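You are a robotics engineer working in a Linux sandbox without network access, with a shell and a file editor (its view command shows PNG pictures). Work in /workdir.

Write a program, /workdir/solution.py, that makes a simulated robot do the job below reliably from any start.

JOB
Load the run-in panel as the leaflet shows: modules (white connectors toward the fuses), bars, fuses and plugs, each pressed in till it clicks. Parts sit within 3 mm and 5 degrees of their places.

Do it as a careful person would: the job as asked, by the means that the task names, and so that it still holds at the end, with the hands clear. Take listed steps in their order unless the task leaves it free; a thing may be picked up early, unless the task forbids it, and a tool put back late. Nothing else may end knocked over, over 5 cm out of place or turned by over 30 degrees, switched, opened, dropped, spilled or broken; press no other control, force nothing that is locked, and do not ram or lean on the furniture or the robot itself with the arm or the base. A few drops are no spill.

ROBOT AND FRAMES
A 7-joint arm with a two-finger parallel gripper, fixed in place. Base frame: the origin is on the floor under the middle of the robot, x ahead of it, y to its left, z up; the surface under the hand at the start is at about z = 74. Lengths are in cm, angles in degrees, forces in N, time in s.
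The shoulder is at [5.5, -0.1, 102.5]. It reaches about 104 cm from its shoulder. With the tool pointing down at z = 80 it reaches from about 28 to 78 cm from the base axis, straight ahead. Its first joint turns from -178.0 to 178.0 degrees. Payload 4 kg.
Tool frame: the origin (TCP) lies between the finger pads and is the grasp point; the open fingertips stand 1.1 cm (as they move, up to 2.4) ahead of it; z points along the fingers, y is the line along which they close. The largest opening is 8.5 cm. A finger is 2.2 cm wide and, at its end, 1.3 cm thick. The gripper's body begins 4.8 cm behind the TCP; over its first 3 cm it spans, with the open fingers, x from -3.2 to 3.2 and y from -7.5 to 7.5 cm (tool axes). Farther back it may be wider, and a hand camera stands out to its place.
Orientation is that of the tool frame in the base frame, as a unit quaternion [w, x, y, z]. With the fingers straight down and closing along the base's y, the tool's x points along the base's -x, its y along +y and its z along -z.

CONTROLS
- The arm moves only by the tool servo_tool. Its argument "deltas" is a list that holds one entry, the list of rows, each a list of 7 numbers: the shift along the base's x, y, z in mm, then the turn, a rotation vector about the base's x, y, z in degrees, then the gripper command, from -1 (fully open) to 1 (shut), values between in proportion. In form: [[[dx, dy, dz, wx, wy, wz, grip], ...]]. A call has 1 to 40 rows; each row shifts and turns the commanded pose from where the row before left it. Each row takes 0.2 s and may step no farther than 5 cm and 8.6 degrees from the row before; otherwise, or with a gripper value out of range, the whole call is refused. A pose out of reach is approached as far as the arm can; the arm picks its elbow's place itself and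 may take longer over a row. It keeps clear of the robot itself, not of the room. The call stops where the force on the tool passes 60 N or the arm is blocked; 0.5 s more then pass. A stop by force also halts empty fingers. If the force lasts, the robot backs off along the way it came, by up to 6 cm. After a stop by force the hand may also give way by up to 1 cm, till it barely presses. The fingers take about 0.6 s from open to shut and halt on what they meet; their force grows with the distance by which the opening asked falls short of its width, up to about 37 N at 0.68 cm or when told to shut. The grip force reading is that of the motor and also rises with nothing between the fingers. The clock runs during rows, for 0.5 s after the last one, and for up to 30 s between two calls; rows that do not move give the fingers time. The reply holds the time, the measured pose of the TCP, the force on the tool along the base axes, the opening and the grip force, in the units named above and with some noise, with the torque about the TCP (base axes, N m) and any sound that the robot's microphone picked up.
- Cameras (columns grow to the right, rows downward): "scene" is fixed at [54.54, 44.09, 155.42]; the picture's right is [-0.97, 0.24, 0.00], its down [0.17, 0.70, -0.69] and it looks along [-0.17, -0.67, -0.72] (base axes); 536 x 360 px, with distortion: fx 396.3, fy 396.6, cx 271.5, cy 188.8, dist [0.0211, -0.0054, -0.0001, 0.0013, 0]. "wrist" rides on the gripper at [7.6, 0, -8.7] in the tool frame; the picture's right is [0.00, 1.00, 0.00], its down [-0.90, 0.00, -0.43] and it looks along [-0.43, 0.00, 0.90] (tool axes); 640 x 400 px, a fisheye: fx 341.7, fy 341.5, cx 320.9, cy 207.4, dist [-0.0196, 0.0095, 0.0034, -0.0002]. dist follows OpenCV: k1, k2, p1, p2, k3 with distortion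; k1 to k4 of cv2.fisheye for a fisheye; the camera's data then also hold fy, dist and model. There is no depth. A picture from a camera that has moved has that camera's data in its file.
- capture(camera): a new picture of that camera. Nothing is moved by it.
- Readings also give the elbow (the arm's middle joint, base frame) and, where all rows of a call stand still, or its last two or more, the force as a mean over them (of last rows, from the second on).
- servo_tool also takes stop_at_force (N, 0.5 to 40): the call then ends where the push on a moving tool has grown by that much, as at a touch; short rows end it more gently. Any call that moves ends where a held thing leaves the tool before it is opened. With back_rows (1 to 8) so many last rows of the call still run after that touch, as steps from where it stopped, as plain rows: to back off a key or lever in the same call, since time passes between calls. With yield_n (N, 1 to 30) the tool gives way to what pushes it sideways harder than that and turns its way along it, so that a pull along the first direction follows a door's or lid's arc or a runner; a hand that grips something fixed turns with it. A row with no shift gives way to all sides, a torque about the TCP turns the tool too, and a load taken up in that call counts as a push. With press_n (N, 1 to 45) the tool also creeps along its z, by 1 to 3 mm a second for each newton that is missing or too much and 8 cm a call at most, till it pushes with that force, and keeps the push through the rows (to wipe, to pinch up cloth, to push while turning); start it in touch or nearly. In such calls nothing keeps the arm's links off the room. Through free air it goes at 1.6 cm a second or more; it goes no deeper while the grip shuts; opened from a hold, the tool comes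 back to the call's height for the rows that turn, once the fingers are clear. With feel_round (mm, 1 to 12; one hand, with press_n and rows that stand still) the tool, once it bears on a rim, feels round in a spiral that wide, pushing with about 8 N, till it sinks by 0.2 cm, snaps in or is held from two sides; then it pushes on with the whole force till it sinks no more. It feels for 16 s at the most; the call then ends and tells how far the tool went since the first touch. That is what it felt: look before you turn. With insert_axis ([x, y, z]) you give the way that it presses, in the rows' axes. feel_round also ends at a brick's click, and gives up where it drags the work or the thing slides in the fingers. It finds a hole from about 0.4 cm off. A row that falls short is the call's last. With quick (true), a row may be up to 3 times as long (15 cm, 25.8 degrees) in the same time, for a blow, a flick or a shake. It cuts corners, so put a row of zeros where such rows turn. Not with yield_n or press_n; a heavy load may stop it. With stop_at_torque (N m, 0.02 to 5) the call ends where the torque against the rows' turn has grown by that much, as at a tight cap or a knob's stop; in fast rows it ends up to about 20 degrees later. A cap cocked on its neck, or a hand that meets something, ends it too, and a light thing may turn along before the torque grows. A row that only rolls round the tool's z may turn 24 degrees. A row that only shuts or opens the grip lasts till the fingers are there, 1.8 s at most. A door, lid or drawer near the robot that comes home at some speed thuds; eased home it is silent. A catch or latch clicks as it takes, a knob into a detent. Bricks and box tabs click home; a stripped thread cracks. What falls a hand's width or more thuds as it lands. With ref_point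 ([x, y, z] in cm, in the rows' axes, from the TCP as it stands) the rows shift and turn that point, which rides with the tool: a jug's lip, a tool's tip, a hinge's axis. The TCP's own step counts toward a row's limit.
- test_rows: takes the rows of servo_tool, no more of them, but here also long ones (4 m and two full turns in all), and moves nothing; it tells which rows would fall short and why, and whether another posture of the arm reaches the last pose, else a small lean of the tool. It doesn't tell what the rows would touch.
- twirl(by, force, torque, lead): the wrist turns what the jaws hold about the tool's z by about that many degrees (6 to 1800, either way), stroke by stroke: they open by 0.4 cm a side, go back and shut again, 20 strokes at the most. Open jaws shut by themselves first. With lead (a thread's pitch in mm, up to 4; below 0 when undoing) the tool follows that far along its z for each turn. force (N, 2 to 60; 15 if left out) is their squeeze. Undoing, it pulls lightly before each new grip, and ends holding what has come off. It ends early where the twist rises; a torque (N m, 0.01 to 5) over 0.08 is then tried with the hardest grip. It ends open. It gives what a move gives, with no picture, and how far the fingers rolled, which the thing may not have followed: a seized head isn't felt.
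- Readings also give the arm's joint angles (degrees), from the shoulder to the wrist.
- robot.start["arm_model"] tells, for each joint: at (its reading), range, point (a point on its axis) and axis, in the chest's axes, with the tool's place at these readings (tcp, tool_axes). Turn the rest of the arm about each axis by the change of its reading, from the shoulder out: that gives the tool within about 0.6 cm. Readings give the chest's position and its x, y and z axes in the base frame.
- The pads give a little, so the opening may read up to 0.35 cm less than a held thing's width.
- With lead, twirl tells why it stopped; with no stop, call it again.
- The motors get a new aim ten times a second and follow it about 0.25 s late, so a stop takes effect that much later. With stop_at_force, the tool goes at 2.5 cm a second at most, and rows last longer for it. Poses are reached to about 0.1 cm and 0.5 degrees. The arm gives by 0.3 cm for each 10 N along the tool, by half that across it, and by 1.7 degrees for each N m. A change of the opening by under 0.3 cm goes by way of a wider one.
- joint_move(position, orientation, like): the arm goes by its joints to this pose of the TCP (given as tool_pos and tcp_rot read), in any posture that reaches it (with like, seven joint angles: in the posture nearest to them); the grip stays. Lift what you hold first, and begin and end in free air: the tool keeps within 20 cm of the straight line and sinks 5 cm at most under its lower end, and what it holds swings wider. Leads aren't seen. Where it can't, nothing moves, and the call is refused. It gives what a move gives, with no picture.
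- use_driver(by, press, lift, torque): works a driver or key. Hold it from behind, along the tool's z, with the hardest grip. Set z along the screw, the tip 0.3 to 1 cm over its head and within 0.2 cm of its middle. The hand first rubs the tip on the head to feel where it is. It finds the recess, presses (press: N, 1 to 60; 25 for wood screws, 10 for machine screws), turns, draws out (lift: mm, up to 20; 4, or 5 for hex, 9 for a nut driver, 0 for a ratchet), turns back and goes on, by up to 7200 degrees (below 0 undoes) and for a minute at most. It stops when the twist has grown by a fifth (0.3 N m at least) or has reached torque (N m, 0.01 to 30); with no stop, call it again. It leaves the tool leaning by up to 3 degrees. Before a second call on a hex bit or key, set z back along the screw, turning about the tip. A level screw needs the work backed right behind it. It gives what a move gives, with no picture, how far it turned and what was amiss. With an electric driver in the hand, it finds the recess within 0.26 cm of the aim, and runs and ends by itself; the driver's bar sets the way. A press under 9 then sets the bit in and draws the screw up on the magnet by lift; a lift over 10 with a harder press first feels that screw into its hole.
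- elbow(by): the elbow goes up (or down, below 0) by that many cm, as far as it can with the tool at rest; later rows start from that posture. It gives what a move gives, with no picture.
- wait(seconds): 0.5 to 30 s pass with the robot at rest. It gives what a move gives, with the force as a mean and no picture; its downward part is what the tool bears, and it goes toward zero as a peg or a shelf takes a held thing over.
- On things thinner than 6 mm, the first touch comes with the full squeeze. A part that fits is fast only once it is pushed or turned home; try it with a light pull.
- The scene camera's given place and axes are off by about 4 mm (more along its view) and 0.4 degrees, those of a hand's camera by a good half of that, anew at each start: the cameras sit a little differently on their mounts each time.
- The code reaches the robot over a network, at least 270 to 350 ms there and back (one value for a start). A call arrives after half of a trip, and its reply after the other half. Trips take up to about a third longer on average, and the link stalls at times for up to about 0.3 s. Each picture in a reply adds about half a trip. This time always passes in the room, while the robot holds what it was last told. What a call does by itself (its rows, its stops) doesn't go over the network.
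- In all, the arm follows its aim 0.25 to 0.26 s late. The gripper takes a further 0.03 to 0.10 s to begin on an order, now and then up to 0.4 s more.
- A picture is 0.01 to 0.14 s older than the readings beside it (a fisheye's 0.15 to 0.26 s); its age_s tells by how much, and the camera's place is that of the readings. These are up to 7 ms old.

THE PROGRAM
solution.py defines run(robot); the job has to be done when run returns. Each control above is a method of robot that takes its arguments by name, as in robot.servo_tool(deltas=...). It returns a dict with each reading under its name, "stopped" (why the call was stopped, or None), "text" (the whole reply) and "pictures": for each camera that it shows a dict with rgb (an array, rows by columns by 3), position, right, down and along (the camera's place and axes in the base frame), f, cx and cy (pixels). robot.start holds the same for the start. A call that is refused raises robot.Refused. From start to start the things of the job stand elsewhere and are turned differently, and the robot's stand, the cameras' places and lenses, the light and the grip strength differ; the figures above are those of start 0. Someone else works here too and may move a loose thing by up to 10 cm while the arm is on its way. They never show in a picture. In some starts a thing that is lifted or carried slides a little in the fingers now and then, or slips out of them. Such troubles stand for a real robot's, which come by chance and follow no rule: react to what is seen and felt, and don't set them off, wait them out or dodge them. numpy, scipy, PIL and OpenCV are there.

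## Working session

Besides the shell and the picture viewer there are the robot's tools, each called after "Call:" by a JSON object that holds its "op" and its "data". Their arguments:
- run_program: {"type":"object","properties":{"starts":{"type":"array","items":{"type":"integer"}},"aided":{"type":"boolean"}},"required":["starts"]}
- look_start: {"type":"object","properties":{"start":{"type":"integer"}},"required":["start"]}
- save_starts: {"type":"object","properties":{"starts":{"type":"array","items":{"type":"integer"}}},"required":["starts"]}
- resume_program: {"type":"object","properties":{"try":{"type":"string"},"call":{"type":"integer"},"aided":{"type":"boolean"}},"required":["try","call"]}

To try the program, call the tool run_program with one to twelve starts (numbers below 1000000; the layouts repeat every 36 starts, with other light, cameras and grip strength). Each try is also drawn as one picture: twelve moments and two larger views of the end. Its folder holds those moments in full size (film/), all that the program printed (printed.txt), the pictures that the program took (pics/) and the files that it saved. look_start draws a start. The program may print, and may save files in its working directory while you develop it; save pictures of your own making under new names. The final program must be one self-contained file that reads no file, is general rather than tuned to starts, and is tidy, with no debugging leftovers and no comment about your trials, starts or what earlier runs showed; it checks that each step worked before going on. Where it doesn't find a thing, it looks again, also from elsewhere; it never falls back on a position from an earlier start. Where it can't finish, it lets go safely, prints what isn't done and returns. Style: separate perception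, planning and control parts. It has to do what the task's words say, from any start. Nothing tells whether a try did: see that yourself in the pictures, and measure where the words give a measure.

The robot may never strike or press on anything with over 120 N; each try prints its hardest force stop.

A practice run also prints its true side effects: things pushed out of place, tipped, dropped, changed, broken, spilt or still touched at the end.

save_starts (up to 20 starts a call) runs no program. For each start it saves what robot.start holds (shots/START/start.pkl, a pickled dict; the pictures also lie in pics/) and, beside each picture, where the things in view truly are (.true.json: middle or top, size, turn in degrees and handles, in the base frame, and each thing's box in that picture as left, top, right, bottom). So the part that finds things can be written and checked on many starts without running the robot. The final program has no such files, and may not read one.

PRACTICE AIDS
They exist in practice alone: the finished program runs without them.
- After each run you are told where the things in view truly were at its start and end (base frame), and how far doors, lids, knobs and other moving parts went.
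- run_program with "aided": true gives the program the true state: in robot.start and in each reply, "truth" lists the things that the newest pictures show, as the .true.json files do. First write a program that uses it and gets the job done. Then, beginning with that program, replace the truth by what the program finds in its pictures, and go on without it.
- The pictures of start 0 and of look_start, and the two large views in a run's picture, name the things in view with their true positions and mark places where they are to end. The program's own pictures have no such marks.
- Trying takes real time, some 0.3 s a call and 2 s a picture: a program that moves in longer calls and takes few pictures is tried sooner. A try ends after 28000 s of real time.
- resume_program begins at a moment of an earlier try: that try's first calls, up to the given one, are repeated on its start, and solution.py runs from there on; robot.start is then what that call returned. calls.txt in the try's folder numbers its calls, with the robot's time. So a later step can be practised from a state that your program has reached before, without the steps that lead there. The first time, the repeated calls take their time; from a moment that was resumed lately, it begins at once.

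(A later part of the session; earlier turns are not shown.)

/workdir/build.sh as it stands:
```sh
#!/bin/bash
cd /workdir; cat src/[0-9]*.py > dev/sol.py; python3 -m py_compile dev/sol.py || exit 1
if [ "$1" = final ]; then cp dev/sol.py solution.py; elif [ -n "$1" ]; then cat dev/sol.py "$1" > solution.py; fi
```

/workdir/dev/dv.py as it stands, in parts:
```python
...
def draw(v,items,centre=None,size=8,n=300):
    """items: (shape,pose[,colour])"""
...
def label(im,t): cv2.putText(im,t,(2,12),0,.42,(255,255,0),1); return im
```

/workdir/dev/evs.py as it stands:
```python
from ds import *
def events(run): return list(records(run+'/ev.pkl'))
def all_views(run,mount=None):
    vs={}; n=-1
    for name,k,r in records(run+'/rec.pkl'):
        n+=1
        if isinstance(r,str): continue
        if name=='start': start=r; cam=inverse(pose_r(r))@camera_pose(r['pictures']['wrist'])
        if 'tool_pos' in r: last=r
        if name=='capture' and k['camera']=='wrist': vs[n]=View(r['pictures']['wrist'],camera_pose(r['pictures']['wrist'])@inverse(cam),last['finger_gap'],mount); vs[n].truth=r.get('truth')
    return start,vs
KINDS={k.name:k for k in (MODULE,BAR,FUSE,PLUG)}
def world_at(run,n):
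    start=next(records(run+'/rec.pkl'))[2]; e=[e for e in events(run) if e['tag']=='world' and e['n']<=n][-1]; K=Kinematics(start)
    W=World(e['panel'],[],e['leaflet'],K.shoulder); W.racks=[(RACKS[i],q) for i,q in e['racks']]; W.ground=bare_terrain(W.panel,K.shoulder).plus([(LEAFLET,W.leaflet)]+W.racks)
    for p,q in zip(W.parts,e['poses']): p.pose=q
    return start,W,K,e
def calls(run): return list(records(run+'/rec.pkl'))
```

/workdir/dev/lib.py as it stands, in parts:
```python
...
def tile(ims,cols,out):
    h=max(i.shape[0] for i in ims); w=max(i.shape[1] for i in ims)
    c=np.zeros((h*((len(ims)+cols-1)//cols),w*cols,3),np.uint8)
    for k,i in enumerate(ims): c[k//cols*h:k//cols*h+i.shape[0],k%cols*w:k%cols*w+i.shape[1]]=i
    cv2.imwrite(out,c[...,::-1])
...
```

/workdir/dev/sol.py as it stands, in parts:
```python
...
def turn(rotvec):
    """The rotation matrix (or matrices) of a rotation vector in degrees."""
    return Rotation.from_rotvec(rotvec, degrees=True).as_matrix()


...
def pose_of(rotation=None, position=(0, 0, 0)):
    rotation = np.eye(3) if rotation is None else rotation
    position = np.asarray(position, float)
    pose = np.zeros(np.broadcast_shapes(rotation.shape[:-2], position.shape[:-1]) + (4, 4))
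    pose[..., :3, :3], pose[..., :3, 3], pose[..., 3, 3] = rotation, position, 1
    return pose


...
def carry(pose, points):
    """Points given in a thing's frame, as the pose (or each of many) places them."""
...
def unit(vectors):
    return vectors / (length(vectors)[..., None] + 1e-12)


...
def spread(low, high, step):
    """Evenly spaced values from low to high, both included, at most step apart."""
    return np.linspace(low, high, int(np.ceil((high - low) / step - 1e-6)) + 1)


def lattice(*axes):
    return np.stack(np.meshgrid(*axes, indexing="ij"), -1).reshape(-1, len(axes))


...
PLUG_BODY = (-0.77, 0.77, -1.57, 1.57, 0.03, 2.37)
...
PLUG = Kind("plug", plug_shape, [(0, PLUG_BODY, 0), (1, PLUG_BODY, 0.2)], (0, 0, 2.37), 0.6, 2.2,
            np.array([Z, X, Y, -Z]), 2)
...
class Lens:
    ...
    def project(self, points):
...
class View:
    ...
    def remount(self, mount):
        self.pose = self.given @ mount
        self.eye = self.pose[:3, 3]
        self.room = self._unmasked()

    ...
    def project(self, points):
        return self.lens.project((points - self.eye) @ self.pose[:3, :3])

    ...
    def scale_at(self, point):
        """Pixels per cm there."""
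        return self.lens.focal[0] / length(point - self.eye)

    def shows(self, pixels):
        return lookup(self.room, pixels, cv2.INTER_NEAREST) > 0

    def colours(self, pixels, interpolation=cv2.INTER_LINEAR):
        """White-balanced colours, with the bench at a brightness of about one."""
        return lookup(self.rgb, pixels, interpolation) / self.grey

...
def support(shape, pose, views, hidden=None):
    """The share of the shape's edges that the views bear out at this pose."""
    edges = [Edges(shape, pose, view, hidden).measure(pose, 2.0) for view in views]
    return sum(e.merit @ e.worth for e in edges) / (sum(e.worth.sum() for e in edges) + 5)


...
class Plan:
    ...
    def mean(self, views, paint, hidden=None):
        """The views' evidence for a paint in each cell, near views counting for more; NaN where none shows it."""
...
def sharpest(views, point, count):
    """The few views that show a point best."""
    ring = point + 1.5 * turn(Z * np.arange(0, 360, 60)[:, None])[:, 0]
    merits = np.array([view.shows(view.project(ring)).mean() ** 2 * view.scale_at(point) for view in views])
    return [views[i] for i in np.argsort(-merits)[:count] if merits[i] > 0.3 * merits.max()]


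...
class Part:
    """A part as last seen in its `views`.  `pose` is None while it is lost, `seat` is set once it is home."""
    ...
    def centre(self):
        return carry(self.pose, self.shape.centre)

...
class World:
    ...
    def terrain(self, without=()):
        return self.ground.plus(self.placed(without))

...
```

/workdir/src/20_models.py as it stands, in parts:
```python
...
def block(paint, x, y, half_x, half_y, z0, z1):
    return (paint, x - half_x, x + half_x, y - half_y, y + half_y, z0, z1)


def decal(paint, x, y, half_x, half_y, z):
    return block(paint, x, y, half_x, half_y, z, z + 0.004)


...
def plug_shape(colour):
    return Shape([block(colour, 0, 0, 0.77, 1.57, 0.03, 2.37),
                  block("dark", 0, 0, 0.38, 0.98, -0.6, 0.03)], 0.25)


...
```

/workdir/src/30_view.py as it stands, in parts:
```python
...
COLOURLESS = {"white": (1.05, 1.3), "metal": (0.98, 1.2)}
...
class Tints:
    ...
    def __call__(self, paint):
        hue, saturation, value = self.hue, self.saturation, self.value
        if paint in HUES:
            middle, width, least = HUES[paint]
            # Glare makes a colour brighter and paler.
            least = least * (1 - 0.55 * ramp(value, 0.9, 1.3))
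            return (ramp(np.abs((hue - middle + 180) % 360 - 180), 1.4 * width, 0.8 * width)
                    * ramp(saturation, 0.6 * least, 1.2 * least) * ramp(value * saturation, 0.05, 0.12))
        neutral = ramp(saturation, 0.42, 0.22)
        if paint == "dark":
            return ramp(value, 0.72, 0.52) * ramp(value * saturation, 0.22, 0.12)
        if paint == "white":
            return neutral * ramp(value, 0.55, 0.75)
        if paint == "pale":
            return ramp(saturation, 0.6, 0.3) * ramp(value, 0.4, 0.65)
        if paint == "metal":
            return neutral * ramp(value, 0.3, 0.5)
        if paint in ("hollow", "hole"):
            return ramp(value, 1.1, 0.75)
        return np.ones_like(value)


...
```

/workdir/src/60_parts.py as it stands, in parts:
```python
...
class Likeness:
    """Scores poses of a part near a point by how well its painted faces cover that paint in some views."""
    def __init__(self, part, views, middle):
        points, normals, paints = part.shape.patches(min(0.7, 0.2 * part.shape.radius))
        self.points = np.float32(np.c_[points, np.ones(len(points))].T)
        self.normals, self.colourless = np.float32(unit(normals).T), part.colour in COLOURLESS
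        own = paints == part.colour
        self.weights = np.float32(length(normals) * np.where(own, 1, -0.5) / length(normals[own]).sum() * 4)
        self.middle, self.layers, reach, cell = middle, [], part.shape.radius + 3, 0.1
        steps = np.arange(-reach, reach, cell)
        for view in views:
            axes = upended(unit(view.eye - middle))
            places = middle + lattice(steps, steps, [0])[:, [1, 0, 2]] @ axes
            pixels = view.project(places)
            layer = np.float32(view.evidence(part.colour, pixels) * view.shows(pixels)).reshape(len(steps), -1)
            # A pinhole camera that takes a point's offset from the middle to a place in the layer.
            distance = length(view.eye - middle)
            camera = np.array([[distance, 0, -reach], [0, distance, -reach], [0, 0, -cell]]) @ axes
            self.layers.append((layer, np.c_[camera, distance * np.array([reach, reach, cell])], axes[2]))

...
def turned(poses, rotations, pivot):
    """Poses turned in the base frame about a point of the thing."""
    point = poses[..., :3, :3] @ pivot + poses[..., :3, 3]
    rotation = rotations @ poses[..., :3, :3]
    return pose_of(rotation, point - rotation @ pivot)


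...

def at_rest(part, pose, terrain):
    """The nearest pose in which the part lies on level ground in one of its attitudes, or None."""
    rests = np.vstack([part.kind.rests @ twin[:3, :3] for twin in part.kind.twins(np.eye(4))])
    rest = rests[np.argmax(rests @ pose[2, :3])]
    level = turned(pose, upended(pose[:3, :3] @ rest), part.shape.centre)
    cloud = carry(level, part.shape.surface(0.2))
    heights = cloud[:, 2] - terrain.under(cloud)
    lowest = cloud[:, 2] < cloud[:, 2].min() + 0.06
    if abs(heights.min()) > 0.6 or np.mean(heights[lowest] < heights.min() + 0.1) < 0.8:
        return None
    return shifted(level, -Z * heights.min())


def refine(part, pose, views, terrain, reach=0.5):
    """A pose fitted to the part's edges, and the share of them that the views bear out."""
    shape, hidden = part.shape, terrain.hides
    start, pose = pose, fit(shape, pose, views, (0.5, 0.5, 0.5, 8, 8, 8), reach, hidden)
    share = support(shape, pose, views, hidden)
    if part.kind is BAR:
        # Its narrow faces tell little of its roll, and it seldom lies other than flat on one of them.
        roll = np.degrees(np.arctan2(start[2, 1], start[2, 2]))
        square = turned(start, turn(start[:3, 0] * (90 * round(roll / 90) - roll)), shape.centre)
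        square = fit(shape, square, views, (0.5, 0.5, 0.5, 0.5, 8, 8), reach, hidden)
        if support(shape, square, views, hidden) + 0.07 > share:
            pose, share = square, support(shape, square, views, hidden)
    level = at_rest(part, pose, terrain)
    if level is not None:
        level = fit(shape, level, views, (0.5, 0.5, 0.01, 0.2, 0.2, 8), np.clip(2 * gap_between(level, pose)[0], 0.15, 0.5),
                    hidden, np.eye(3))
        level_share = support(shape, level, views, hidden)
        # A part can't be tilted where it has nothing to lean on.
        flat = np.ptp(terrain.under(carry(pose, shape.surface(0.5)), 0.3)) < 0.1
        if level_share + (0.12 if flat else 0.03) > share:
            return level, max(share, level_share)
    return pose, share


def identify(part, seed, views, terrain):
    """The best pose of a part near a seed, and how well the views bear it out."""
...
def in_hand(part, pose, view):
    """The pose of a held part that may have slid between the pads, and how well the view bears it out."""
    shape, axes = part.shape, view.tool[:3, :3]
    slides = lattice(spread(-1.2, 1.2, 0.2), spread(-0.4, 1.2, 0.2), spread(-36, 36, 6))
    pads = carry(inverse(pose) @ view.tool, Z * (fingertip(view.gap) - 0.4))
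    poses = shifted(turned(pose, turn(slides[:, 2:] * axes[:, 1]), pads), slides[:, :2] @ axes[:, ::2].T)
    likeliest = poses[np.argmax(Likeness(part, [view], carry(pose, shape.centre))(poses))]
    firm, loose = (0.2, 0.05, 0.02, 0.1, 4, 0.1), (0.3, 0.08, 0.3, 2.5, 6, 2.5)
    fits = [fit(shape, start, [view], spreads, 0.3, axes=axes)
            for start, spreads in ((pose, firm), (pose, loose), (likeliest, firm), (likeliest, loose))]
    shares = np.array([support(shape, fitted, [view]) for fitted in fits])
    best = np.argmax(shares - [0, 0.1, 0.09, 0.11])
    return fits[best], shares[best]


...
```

View /workdir/v/a.png

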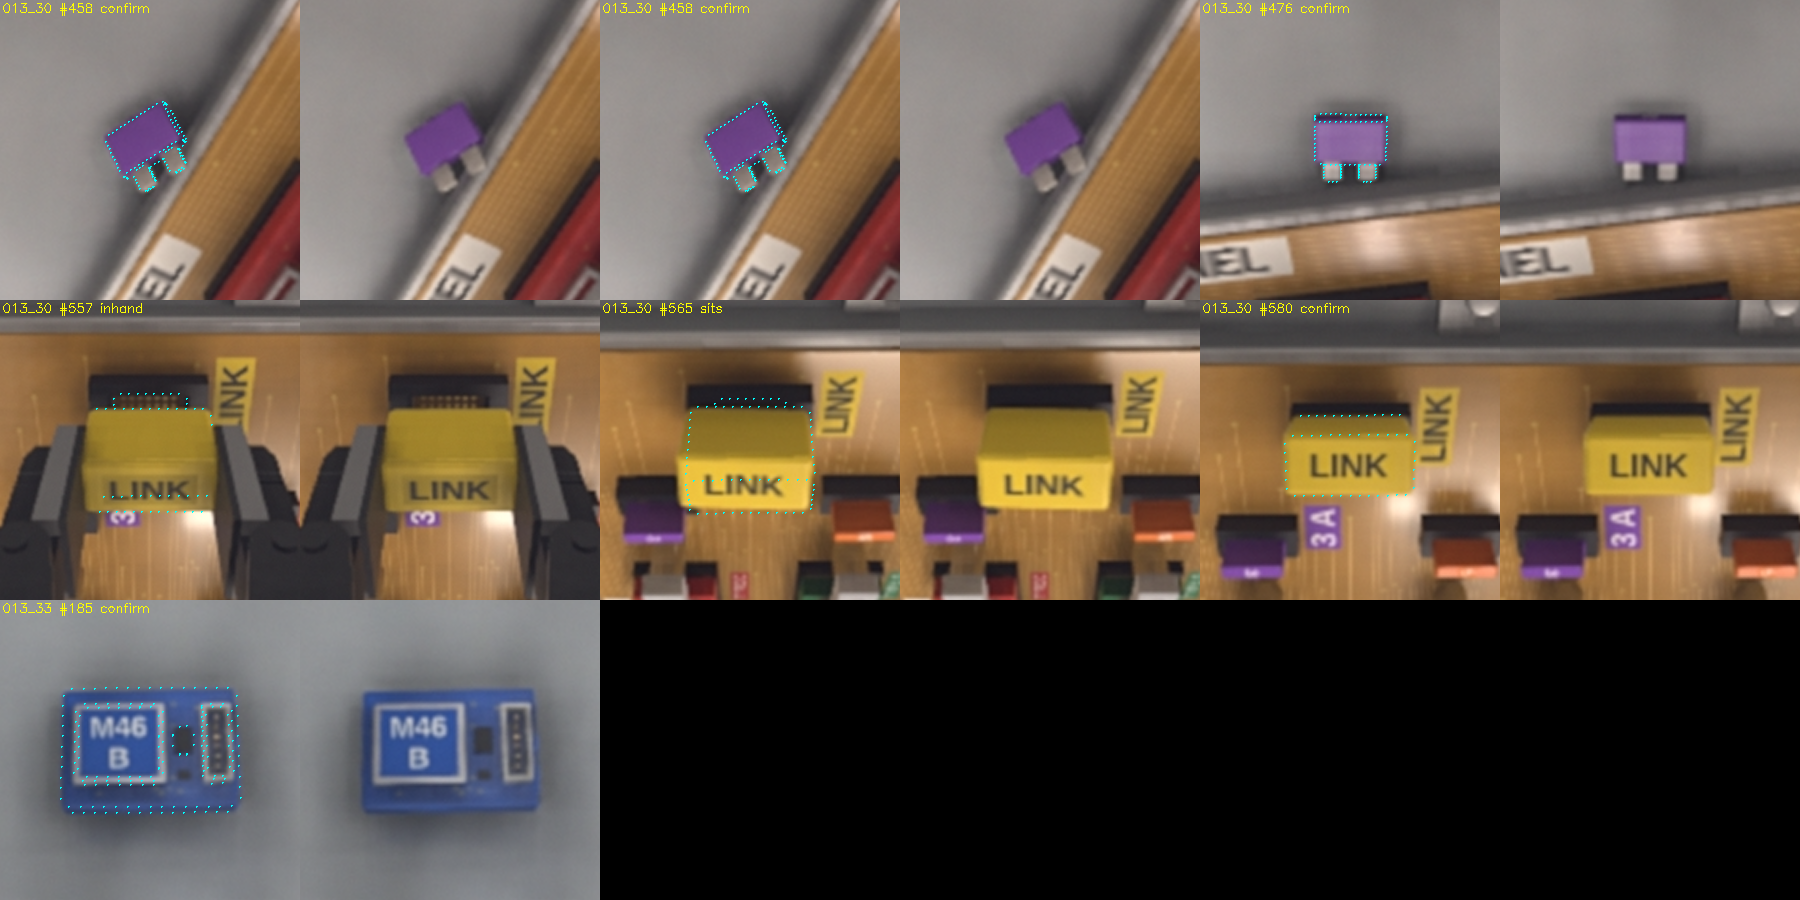

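```bash
cd /workdir && cat dev/ds.py | head -40 | cut -c1-220; cat > dev/t33.py <<'EOF'
"""montage of plug events"""
from evs import *
ims=[]
for run in sorted(glob.glob('runs/01[23]_start*')):
    ev=[e for e in events(run) if e['tag'] in sys.argv[1].split(',') and e['kind']=='plug']
    if not ev: continue
    _,vs=all_views(run); seen=set()
    for e in ev:
        if (e['colour'],e['tag']) in seen: continue
        seen.add((e['colour'],e['tag'])); v=vs[e['n']]; v.remount(e['mount']); p=Part(PLUG,e['colour']); p.pose=e['pose']
        ims.append(label(draw(v,[],p.centre(),size=5.5,n=200),f'{run[5:8]}_{run[14:]} #{e["n"]}'))
tile(ims,9,'v/a.png')
EOF
OMP_NUM_THREADS=1 python3 dev/t33.py confirm,inhand
```

```text
from dv import *
from rec import records
import os
def pose_r(r):
    w,x,y,z=r['tcp_rot']; return pose_of(Rotation.from_quat([x,y,z,w]).as_matrix(),r['tool_pos'])
def views_of(run,mount=None):
    vs=[]; truth={}
    for n,k,r in records(run+'/rec.pkl'):
        if isinstance(r,str): continue
        if n=='start': start=r
        if 'tool_pos' in r: last=r
        if n=='capture' and k['camera']=='wrist': vs.append(View(r['pictures']['wrist'],pose_r(last),last['finger_gap'],mount))
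        for t in r.get('truth') or []: truth[(t['name'],tuple(t['centre']))]=t
    return start,vs,list(truth.values())
SURV={int(d.split('start')[1]):d for d in sorted(glob.glob('/workdir/runs/00[7-9]_start*'))}
def data(s):
    run=SURV[s]; c=run+'/cal.pkl'
    start,vs,truth=views_of(run)
    if not os.path.exists(c):
        P=find_panel(vs[:4],Plan(pose_of(None,Z*75.42),(0,80),(-70,60),.4),np.r_[225,270]); P,M=calibrate(P,vs); pickle.dump((P,M),open(c,'wb'))
    P,M=pickle.load(open(c,'rb'))
    for v in vs: v.remount(M)
    if not truth: truth=json.load(open(f'/workdir/shots/{s}/pics/000_scene.true.json'))['things']
    return start,P,vs,truth
NAME={'plug-in module':'module','hold-down bar':'bar','fuse':'fuse','supply link':'plug','loopback plug':'plug'}
def world(s,parts=True):
    st,P,vs,tr=data(s); f=SURV[s]+'/fix.pkl'
    if not os.path.exists(f):
        B=shifted(P,-Z*1.4); pickle.dump(([(RACKS.index(a),b) for a,b in find_racks(B,vs)],find_leaflet(B,vs+[View(st['pictures']['scene'])])),open(f,'wb'))
    R,L=pickle.load(open(f,'rb')); K=Kinematics(st)
    W=World(P,read_labels(P,vs[:4]),L,K.shoulder); W.racks=[(RACKS[i],p) for i,p in R]; W.ground=bare_terrain(P,K.shoulder).plus([(LEAFLET,L)]+W.racks)
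    if parts:
        for p,q in zip(W.parts,pickle.load(open(SURV[s]+'/parts.pkl','rb'))): p.pose=q
    return st,W,vs,tr
def compare(p,tr):
    c=p.centre(); ts=[t for t in tr if NAME.get(t['name'])==p.kind.name]
    t=min(ts,key=lambda t:np.linalg.norm(t['centre']-c)); d=c-t['centre']; tilt=angle_between(p.pose[:3,2],Z)
    m=360 if p.kind is MODULE else 180
    dy=(heading(p.pose[:3,0])-t['yaw']+m/2)%m-m/2 if t['tilt']<50 else (heading(p.pose[:3,1])-90-t['yaw']+90)%180-90
    return d,dy,tilt-t['tilt'],t
```

View /workdir/v/a.png

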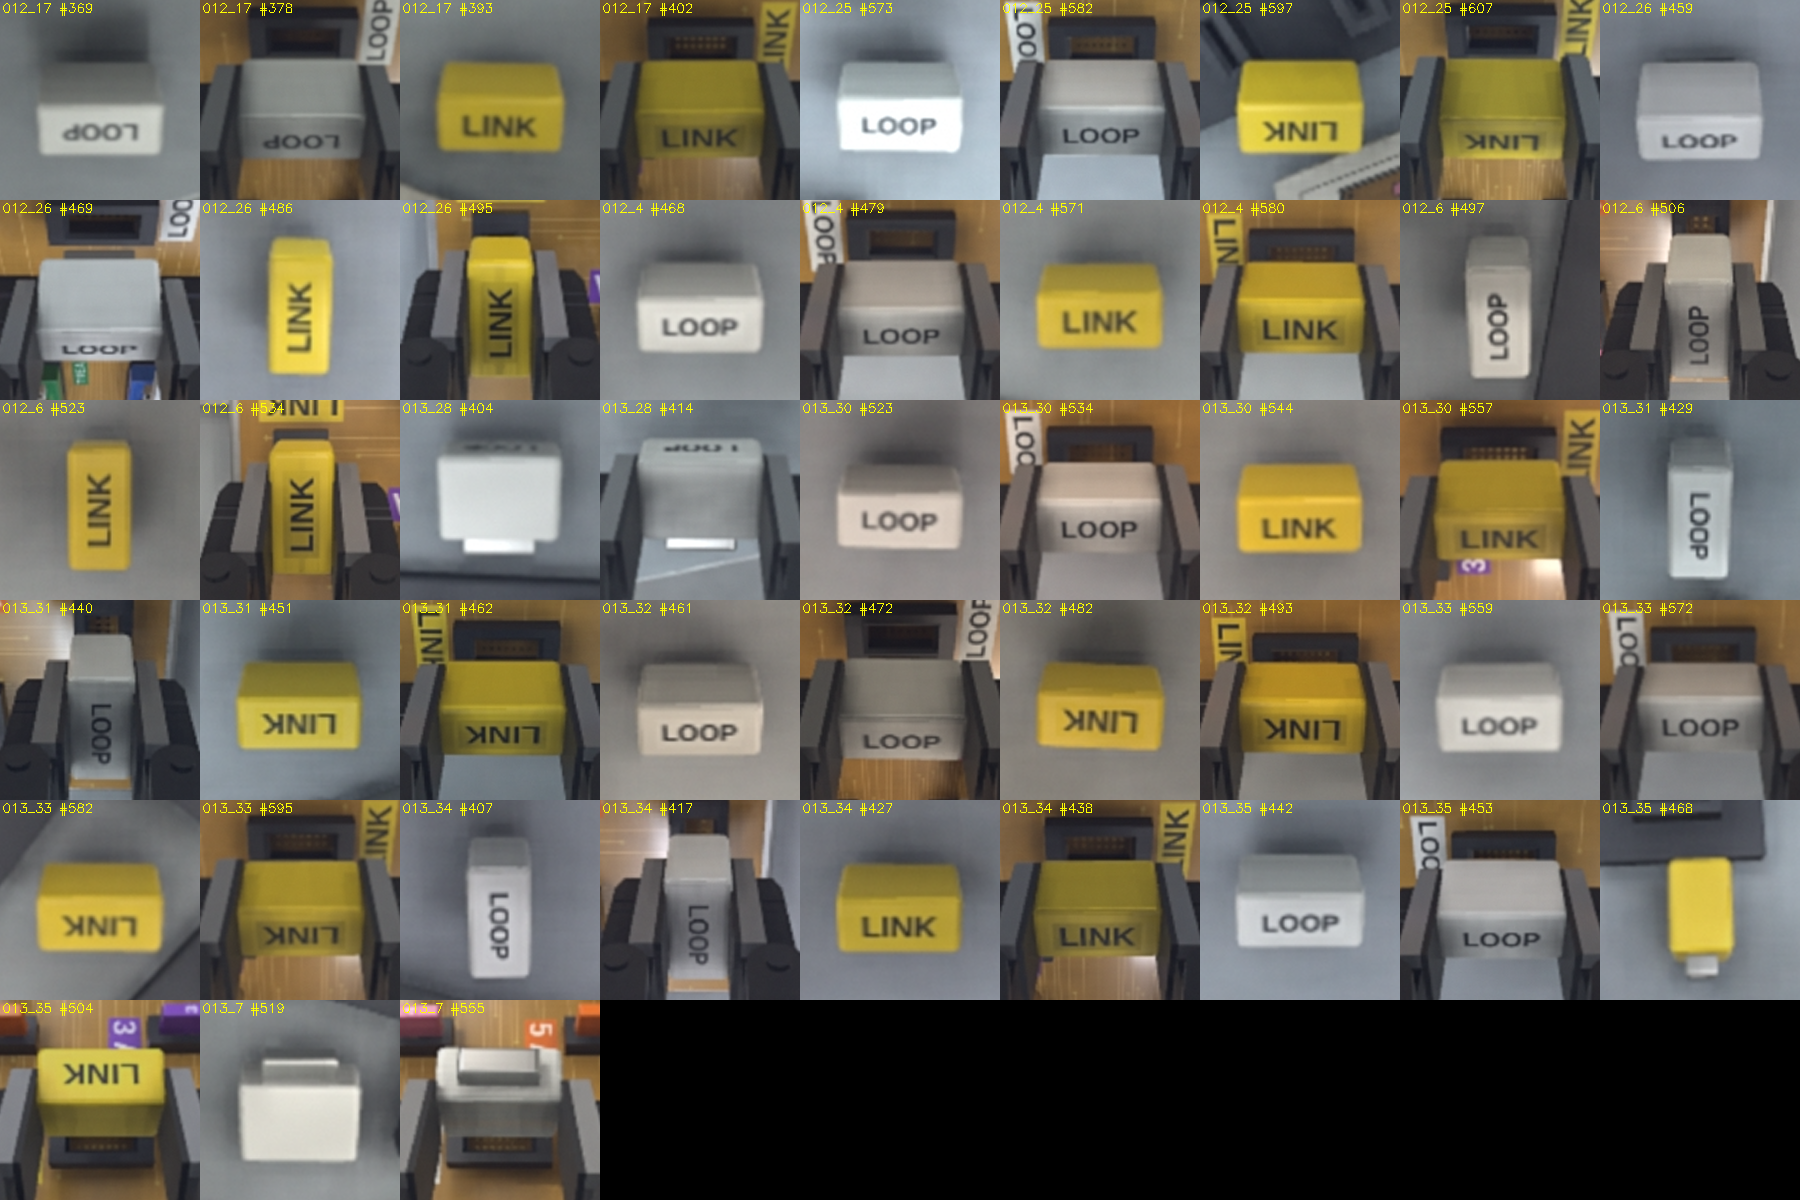

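```bash
cd /workdir && python3 - <<'EOF'
def sub(path, a, b):
    s=open(path).read(); assert s.count(a)==1,(path,a,s.count(a)); open(path,'w').write(s.replace(a,b))
sub('src/20_models.py','''                  block("dark", 0, 0, 0.38, 0.98, -0.6, 0.03)], 0.25)''','''                  decal("print", 0, 0, 0.27, 0.94, 2.37),
                  block("metal", 0, 0, 0.38, 0.98, -0.6, 0.03)], 0.25)''')
sub('src/60_parts.py','''        own = paints == part.colour
''','''        own = np.isin(paints, list(COLOURLESS) if self.colourless else [part.colour])
''')
sub('src/30_view.py','''("hollow", "hole")''','''("hollow", "hole", "print")''')
EOF
./build.sh; cat dev/t30.py; cat > dev/t34.py <<'EOF'
"""flip margins for plugs"""
from evs import *
ims=[]
for run in sorted(glob.glob('runs/01[23]_start*')):
    ev=[e for e in events(run) if e['tag']=='confirm' and e['kind']=='plug'][:4]
    if not ev: continue
    _,vs=all_views(run)
    for e in ev:
        v=vs[e['n']]; v.remount(e['mount']); st,W,K,_=world_at(run,e['n']); p=[q for q in W.parts if q.colour==e['colour']][0]; T=W.terrain([p]); out=[]
        for pose in (e['pose'],turned(e['pose'],turn(180*e['pose'][:3,1]),p.shape.boxes[0].mean(0))):
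            q,s=refine(p,pose,[v],T,.25); out.append((q,s,Likeness(p,[v],carry(q,p.shape.centre))(q[None])[0]))
        q,s=identify(p,pose_of(e['pose'][:3,:3],carry(e['pose'],p.shape.centre)),[v],T)
        print(run[5:8],run[14:],e['n'],p.colour,'up',e['pose'][2,:3].round(1),'as logged %.2f %.2f'%out[0][1:],'flipped %.2f %.2f'%out[1][1:],'identify dot %.2f share %.2f'%(q[:3,2]@e['pose'][:3,2],s))
EOF
OMP_NUM_THREADS=1 python3 dev/t34.py
```

```text
from evs import *
rows=[]
for run in sorted(glob.glob('runs/'+sys.argv[1]+'_start*')):
    ev=[e for e in events(run) if e['tag']=='inhand']; _,vs=all_views(run)
    for e in ev:
        v=vs[e['n']]; v.remount(e['mount']); p=Part(KINDS[e['kind']],e['colour'])
        new,sh=in_hand(p,e['prior'],v); out=[]
        for q in (e['pose'],new):
            p.pose=q
            try: d,dy,dt,t=compare(p,v.truth)
            except Exception: d=None; break
            out.append((d,dy,dt,support(p.shape,q,[v])))
        if d is None or length(d)>3: continue
        rows.append((e['kind'],*out[0][0],*out[1][0]))
        if max(length(o[0]) for o in out)>.25 or gap_between(e['pose'],new)[0]>.1 or gap_between(e['pose'],new)[1]>2 or sh<.3: print(run[9:],e['n'],p.name,' -> '.join(f'{o[0].round(2)} y{o[1]:.0f} t{o[2]:.0f} sh{o[3]:.2f}' for o in out),'tilt',t['tilt'])
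for k in KINDS:
    a=np.array([r[1:] for r in rows if r[0]==k]); 
    if len(a): print(k,len(a),a.mean(0).round(2),a.std(0).round(2))
012 17 369 white up [ 0. -0.  1.] as logged 0.42 0.33 flipped 0.44 0.35 identify dot 0.38 share 0.42
012 17 393 yellow up [-0. -0.  1.] as logged 0.58 0.75 flipped 0.48 0.70 identify dot 0.51 share 0.56
012 25 573 white up [ 0. -0.  1.] as logged 0.54 0.35 flipped 0.60 0.41 identify dot -1.00 share 0.60
012 25 597 yellow up [-0.   0.1  1. ] as logged 0.59 0.82 flipped 0.48 0.80 identify dot 0.59 share 0.51
012 26 459 white up [-0. -0.  1.] as logged 0.52 0.28 flipped 0.55 0.30 identify dot 1.00 share 0.54
012 26 486 yellow up [0. 0. 1.] as logged 0.54 0.48 flipped 0.48 0.44 identify dot -0.00 share 0.48
012 4 468 white up [ 0. -0.  1.] as logged 0.59 0.34 flipped 0.60 0.40 identify dot 1.00 share 0.59
012 4 493 white up [ 0. -0.  1.] as logged 0.57 0.34 flipped 0.57 0.36 identify dot 1.00 share 0.57
012 4 521 white up [0. 0. 1.] as logged 0.56 0.34 flipped 0.57 0.37 identify dot 1.00 share 0.56
012 4 546 white up [ 0. -0.  1.] as logged 0.57 0.34 flipped 0.53 0.38 identify dot 1.00 share 0.58
012 6 497 white up [0. 0. 1.] as logged 0.59 0.35 flipped 0.60 0.34 identify dot 1.00 share 0.58
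012 6 523 yellow up [0. 0. 1.] as logged 0.59 0.40 flipped 0.47 0.33 identify dot 0.00 share 0.44
013 28 404 white up [ 1. -0. -0.] as logged 0.50 0.97 flipped 0.50 0.70 identify dot 1.00 share 0.52
013 28 422 white up [-1.  0. -0.] as logged 0.51 0.50 flipped 0.58 0.68 identify dot -1.00 share 0.58
013 28 426 white up [-1.  0. -0.] as logged 0.53 0.73 flipped 0.75 0.96 identify dot -1.00 share 0.77Traceback (most recent call last):
  File "/workdir/dev/t34.py", line 13, in <module>
    print(run[5:8],run[14:],e['n'],p.colour,'up',e['pose'][2,:3].round(1),'as logged %.2f %.2f'%out[0][1:],'flipped %.2f %.2f'%out[1][1:],'identify dot %.2f share %.2f'%(q[:3,2]@e['pose'][:3,2],s))
                                                                                                                                                                          ~^^^^^^
TypeError: 'NoneType' object is not subscriptable
```

```bash
cd /workdir && cat > dev/t35.py <<'EOF'
"""lettering measure on plug ends"""
from evs import *
def busy(v,pose,z):
    line=carry(pose,lattice([-0.12,0,0.12],spread(-0.8,0.8,0.08),[z])); px=v.project(line)
    if not v.shows(px).all(): return np.nan
    val=v.colours(px)[:,:2].mean(-1).reshape(3,-1).mean(0)
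    return np.abs(np.diff(val)).sum()/val.max()
for run in sorted(glob.glob('runs/01[23]_start*')):
    ev=[e for e in events(run) if e['tag']=='confirm' and e['kind']=='plug']
    if not ev: continue
    _,vs=all_views(run); seen=set()
    for e in ev:
        if e['colour'] in seen and '013_start28' not in run or len(seen)>5: continue
        first=e['colour'] not in seen
        seen.add(e['colour'] if first else e['n']); out=[]
        for v in vs.values(): v.remount(e['mount'])
        c=e['pose'][:3,3]
        for v in [vs[e['n']]]+(sharpest([vs[n] for n in vs if n<42],c,2) if first else []):
            f=e['pose'][:3,2]@unit(v.eye-c)
            out.append('f %.2f s %2.0f b %.2f'%(f,v.scale_at(c),busy(v,e['pose'],2.37 if f>0 else .03)))
        print(run[5:8],run[14:],e['n'],e['colour'][0],' | '.join(out))
EOF
OMP_NUM_THREADS=1 python3 dev/t35.py
```

```text
012 17 369 w f 0.87 s 20 b 1.88 | f 0.85 s 12 b 0.91 | f 0.96 s 10 b 0.50
012 17 393 y f 0.91 s 20 b 2.20 | f 1.00 s 11 b 0.79 | f 0.59 s  9 b 0.48
012 25 573 w f 0.91 s 19 b 3.04 | f 0.98 s 10 b 0.87 | f 0.73 s  8 b 0.54
012 25 597 y f 0.87 s 19 b 3.02 | f 0.97 s 10 b 1.07 | f 0.81 s  9 b nan
012 26 459 w f 0.76 s 20 b 2.11 | f 0.96 s 10 b 1.37 | f 0.65 s  7 b 0.42
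012 26 486 y f 0.96 s 18 b 2.41 | f 0.93 s 10 b 0.92 | f 0.89 s  9 b 0.79
012 4 468 w f 0.90 s 19 b 2.69 | f 0.89 s 11 b nan | f 0.81 s 10 b nan
012 4 571 y f 0.94 s 18 b 2.45 | f 0.94 s 10 b 0.91 | f 0.67 s  8 b 0.49
012 6 497 w f 0.91 s 19 b 2.98 | f 0.93 s 10 b 1.00 | f 0.87 s  9 b 0.74
012 6 523 y f 0.99 s 18 b 2.88 | f 0.94 s 10 b 1.40 | f 0.86 s  9 b 1.20
013 28 404 w f 0.41 s 19 b 1.04 | f 0.09 s 10 b 0.12 | f -0.52 s  9 b 0.16
013 28 422 w f -0.71 s 22 b 2.39
013 28 426 w f 0.19 s 18 b 0.15
013 28 466 w f 0.91 s 19 b 0.13
013 28 502 w f 0.90 s 19 b 0.16
013 28 552 w f 0.91 s 19 b 0.12
013 30 523 w f 0.94 s 18 b 2.42 | f 0.98 s 10 b 0.85 | f 0.84 s  9 b 0.61
013 30 544 y f 0.91 s 19 b 2.58 | f 0.94 s 10 b 1.04 | f 0.76 s  8 b 0.70
013 31 429 w f 0.92 s 19 b 3.55 | f 0.68 s 12 b 1.71 | f 1.00 s 10 b 1.44
013 31 451 y f 0.91 s 19 b 3.11 | f 0.66 s 12 b 1.32 | f 0.68 s 11 b nan
013 32 461 w f 0.87 s 20 b 2.39 | f 0.54 s 10 b 0.79 | f 0.51 s  9 b 0.61
013 32 482 y f 0.94 s 19 b 2.62 | f 0.94 s 10 b 1.24 | f 0.66 s  7 b 0.45
013 33 559 w f 0.91 s 19 b 2.36 | f 0.64 s 12 b 0.60 | f 0.55 s 10 b 0.36
013 33 582 y f 0.91 s 19 b 2.19 | f 0.91 s  9 b 0.81 | f 0.87 s  9 b 0.72
013 34 407 w f 0.91 s 19 b 3.70 | f 0.89 s 16 b 3.92 | f 0.99 s 10 b 1.26
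013 34 427 y f 0.91 s 19 b 2.93 | f 0.62 s 11 b 1.30 | f 0.99 s 10 b 1.29
013 35 442 w f 0.96 s 20 b 1.49 | f 0.97 s 10 b 0.92 | f 0.90 s  9 b 0.88
013 35 468 y f 0.17 s 19 b 0.09 | f 0.19 s 10 b 0.20 | f 0.80 s  8 b 0.34
013 7 519 w f -0.45 s 19 b 0.19 | f -0.21 s 10 b 0.27 | f -0.30 s 10 b 0.11
```

```bash
cd /workdir && python3 - <<'EOF'
def sub(path, a, b, n=1):
    s=open(path).read(); assert s.count(a)==n,(path,a,s.count(a)); open(path,'w').write(s.replace(a,b))
sub('src/60_parts.py','''def at_rest(part''','''def lettering(pose, view):
    """From -1 to 1, whether the end of a plug that a view faces has letters if it is the top, and none if not."""
    facing = pose[:3, 2] @ unit(view.eye - pose[:3, 3])
    pixels = view.project(carry(pose, lattice((-0.12, 0, 0.12), spread(-0.8, 0.8, 0.08), [PLUG_BODY[4 + (facing > 0)]])))
    if abs(facing) < 0.35 or not view.shows(pixels).all():
        return 0
    light = view.colours(pixels)[:, 1].reshape(3, -1).mean(0)
    return np.sign(facing) * np.clip(np.abs(np.diff(light)).sum() / (0.4 * light.max() + 1e-3) - 1, -1, 1)


def credit(part, pose, views, hidden=None):
    """How well the views bear out a pose of a part: by its edges, and a plug's by its letters too."""
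    letters = np.mean([lettering(pose, view) for view in views]) if part.kind is PLUG else 0
    return support(part.shape, pose, views, hidden) + 0.15 * letters


def at_rest(part''')
sub('src/60_parts.py','''    share = support(shape, pose, views, hidden)''','''    share = credit(part, pose, views, hidden)''')
sub('src/60_parts.py','''        if support(shape, square, views, hidden) + 0.07 > share:
            pose, share = square, support(shape, square, views, hidden)''','''        square_share = credit(part, square, views, hidden)
        if square_share + 0.07 > share:
            pose, share = square, square_share''')
sub('src/60_parts.py','''level_share = support(shape, level, views, hidden)''','''level_share = credit(part, level, views, hidden)''')
sub('src/60_parts.py','''[support(shape, fitted, [view]) for fitted in fits]''','''[credit(part, fitted, [view]) for fitted in fits]''')
sub('src/60_parts.py','[PLUG_BODY[4 + (facing > 0)]]','[PLUG_BODY[5 if facing > 0 else 4]]')
sub('dev/t34.py',"'identify dot %.2f share %.2f'%(q[:3,2]@e['pose'][:3,2],s)","'identify dot %.2f share %.2f'%(q[:3,2]@e['pose'][:3,2] if q is not None else 9,s)")
sub('dev/t34.py',"[:4]","[:(4 if run[-2:] in ('28','t7') else 1)]")
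sub('dev/t30.py',"if e['tag']=='inhand']","if e['tag']=='inhand' and (len(sys.argv)<3 or e['kind']==sys.argv[2])]")
EOF
./build.sh; (OMP_NUM_THREADS=1 python3 dev/t34.py > /tmp/a.txt 2>&1 &) ; OMP_NUM_THREADS=1 python3 dev/t30.py '01[23]' plug; sleep 20; cat /tmp/a.txt
```

```text
start17 402 yellow plug [-0.05  0.06 -0.07] y0 t-1 sh0.44 -> [-0.05  0.09 -0.07] y-0 t-0 sh0.52 tilt 2
start17 407 yellow plug [-0.02  0.08 -0.02] y-0 t-1 sh0.41 -> [-0.05  0.11 -0.02] y-0 t0 sh0.51 tilt 2
start25 607 yellow plug [ 0.04  0.01 -0.  ] y0 t-1 sh0.37 -> [0.02 0.03 0.02] y0 t-0 sh0.49 tilt 2
start25 612 yellow plug [-0.02  0.   -0.05] y0 t-3 sh0.42 -> [-0.02 -0.01 -0.03] y0 t-1 sh0.51 tilt 3
start4 580 yellow plug [-0.04 -0.05 -0.04] y-0 t1 sh0.45 -> [-0.04 -0.1  -0.05] y-0 t-1 sh0.52 tilt 1
start4 585 yellow plug [-0.03 -0.12  0.02] y-0 t-2 sh0.44 -> [-0.01 -0.17  0.01] y-0 t-0 sh0.51 tilt 2
start30 557 yellow plug [ 0.17  0.19 -0.55] y-0 t33 sh0.24 -> [ 0.09  0.11 -0.46] y-0 t26 sh0.25 tilt 2
start30 592 yellow plug [-0.   -0.1  -0.06] y1 t2 sh0.41 -> [-0.01 -0.13 -0.06] y1 t-0 sh0.49 tilt 1
start31 462 yellow plug [-0.08  0.12  0.02] y0 t3 sh0.48 -> [-0.09  0.08  0.02] y0 t-1 sh0.49 tilt 1
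start32 493 yellow plug [-0.04  0.11  0.01] y-0 t1 sh0.41 -> [-0.04  0.08  0.01] y-0 t-1 sh0.49 tilt 1
start33 595 yellow plug [ 0.02 -0.06  0.04] y0 t2 sh0.42 -> [ 0.03 -0.03  0.04] y0 t-1 sh0.51 tilt 1
start34 438 yellow plug [-0.03  0.07 -0.08] y-1 t-0 sh0.45 -> [ 0.01  0.07 -0.08] y-1 t-0 sh0.51 tilt 2
start7 610 white plug [ 0.03  0.04 -0.59] y1 t-176 sh0.39 -> [ 0.04  0.04 -0.59] y1 t-177 sh0.42 tilt 179
start7 815 white plug [ 0.03  0.05 -0.55] y-1 t-178 sh0.34 -> [ 0.01  0.03 -0.55] y-1 t-176 sh0.40 tilt 180
plug 19 [ 0.01  0.02 -0.12  0.01  0.02 -0.11] [0.06 0.08 0.2  0.05 0.08 0.19]
012 17 369 white up [ 0. -0.  1.] as logged 0.57 0.33 flipped 0.43 -0.03 identify dot -0.00 share 0.54
012 25 573 white up [ 0. -0.  1.] as logged 0.69 0.35 flipped 0.45 0.41 identify dot 1.00 share 0.69
012 26 459 white up [-0. -0.  1.] as logged 0.67 0.28 flipped 0.40 0.30 identify dot 1.00 share 0.69
012 4 468 white up [ 0. -0.  1.] as logged 0.74 0.34 flipped 0.45 0.40 identify dot 1.00 share 0.74
012 6 497 white up [0. 0. 1.] as logged 0.74 0.35 flipped 0.45 0.34 identify dot 1.00 share 0.73
013 28 404 white up [ 1. -0. -0.] as logged 0.65 0.97 flipped 0.50 0.70 identify dot 1.00 share 0.65
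013 28 422 white up [-1.  0. -0.] as logged 0.36 0.50 flipped 0.73 0.68 identify dot -1.00 share 0.73
013 28 426 white up [-1.  0. -0.] as logged 0.53 0.73 flipped 0.75 0.96 identify dot -1.00 share 0.77
013 28 466 white up [ 0. -0.  1.] as logged 0.49 -0.22 flipped 0.75 -0.35 identify dot 9.00 share 0.00
013 30 523 white up [ 0. -0.  1.] as logged 0.65 0.38 flipped 0.32 0.39 identify dot 1.00 share 0.65
013 31 429 white up [-0.  0.  1.] as logged 0.72 0.36 flipped 0.42 0.36 identify dot 1.00 share 0.71
013 32 461 white up [-0.  0.  1.] as logged 0.69 0.31 flipped 0.39 0.33 identify dot 1.00 share 0.69
013 33 559 white up [-0.  0.  1.] as logged 0.75 0.36 flipped 0.49 0.07 identify dot 1.00 share 0.75
013 34 407 white up [0. 0. 1.] as logged 0.74 0.35 flipped 0.44 0.37 identify dot 1.00 share 0.74
013 35 442 white up [-0.2 -0.   1. ] as logged 0.67 0.35 flipped 0.34 0.40 identify dot 1.00 share 0.55
013 7 519 white up [ 1.  0. -0.] as logged 0.62 0.77 flipped 0.39 0.76 identify dot 1.00 share 0.62
013 7 521 white up [1. 0. 0.] as logged 0.65 0.82 flipped 0.56 0.67 identify dot 1.00 share 0.65
013 7 523 white up [1. 0. 0.] as logged 0.62 0.78 flipped 0.39 0.79 identify dot 0.99 share 0.75
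013 7 525 white up [1. 0. 0.] as logged 0.74 0.77 flipped 0.48 0.67 identify dot 1.00 share 0.71
```

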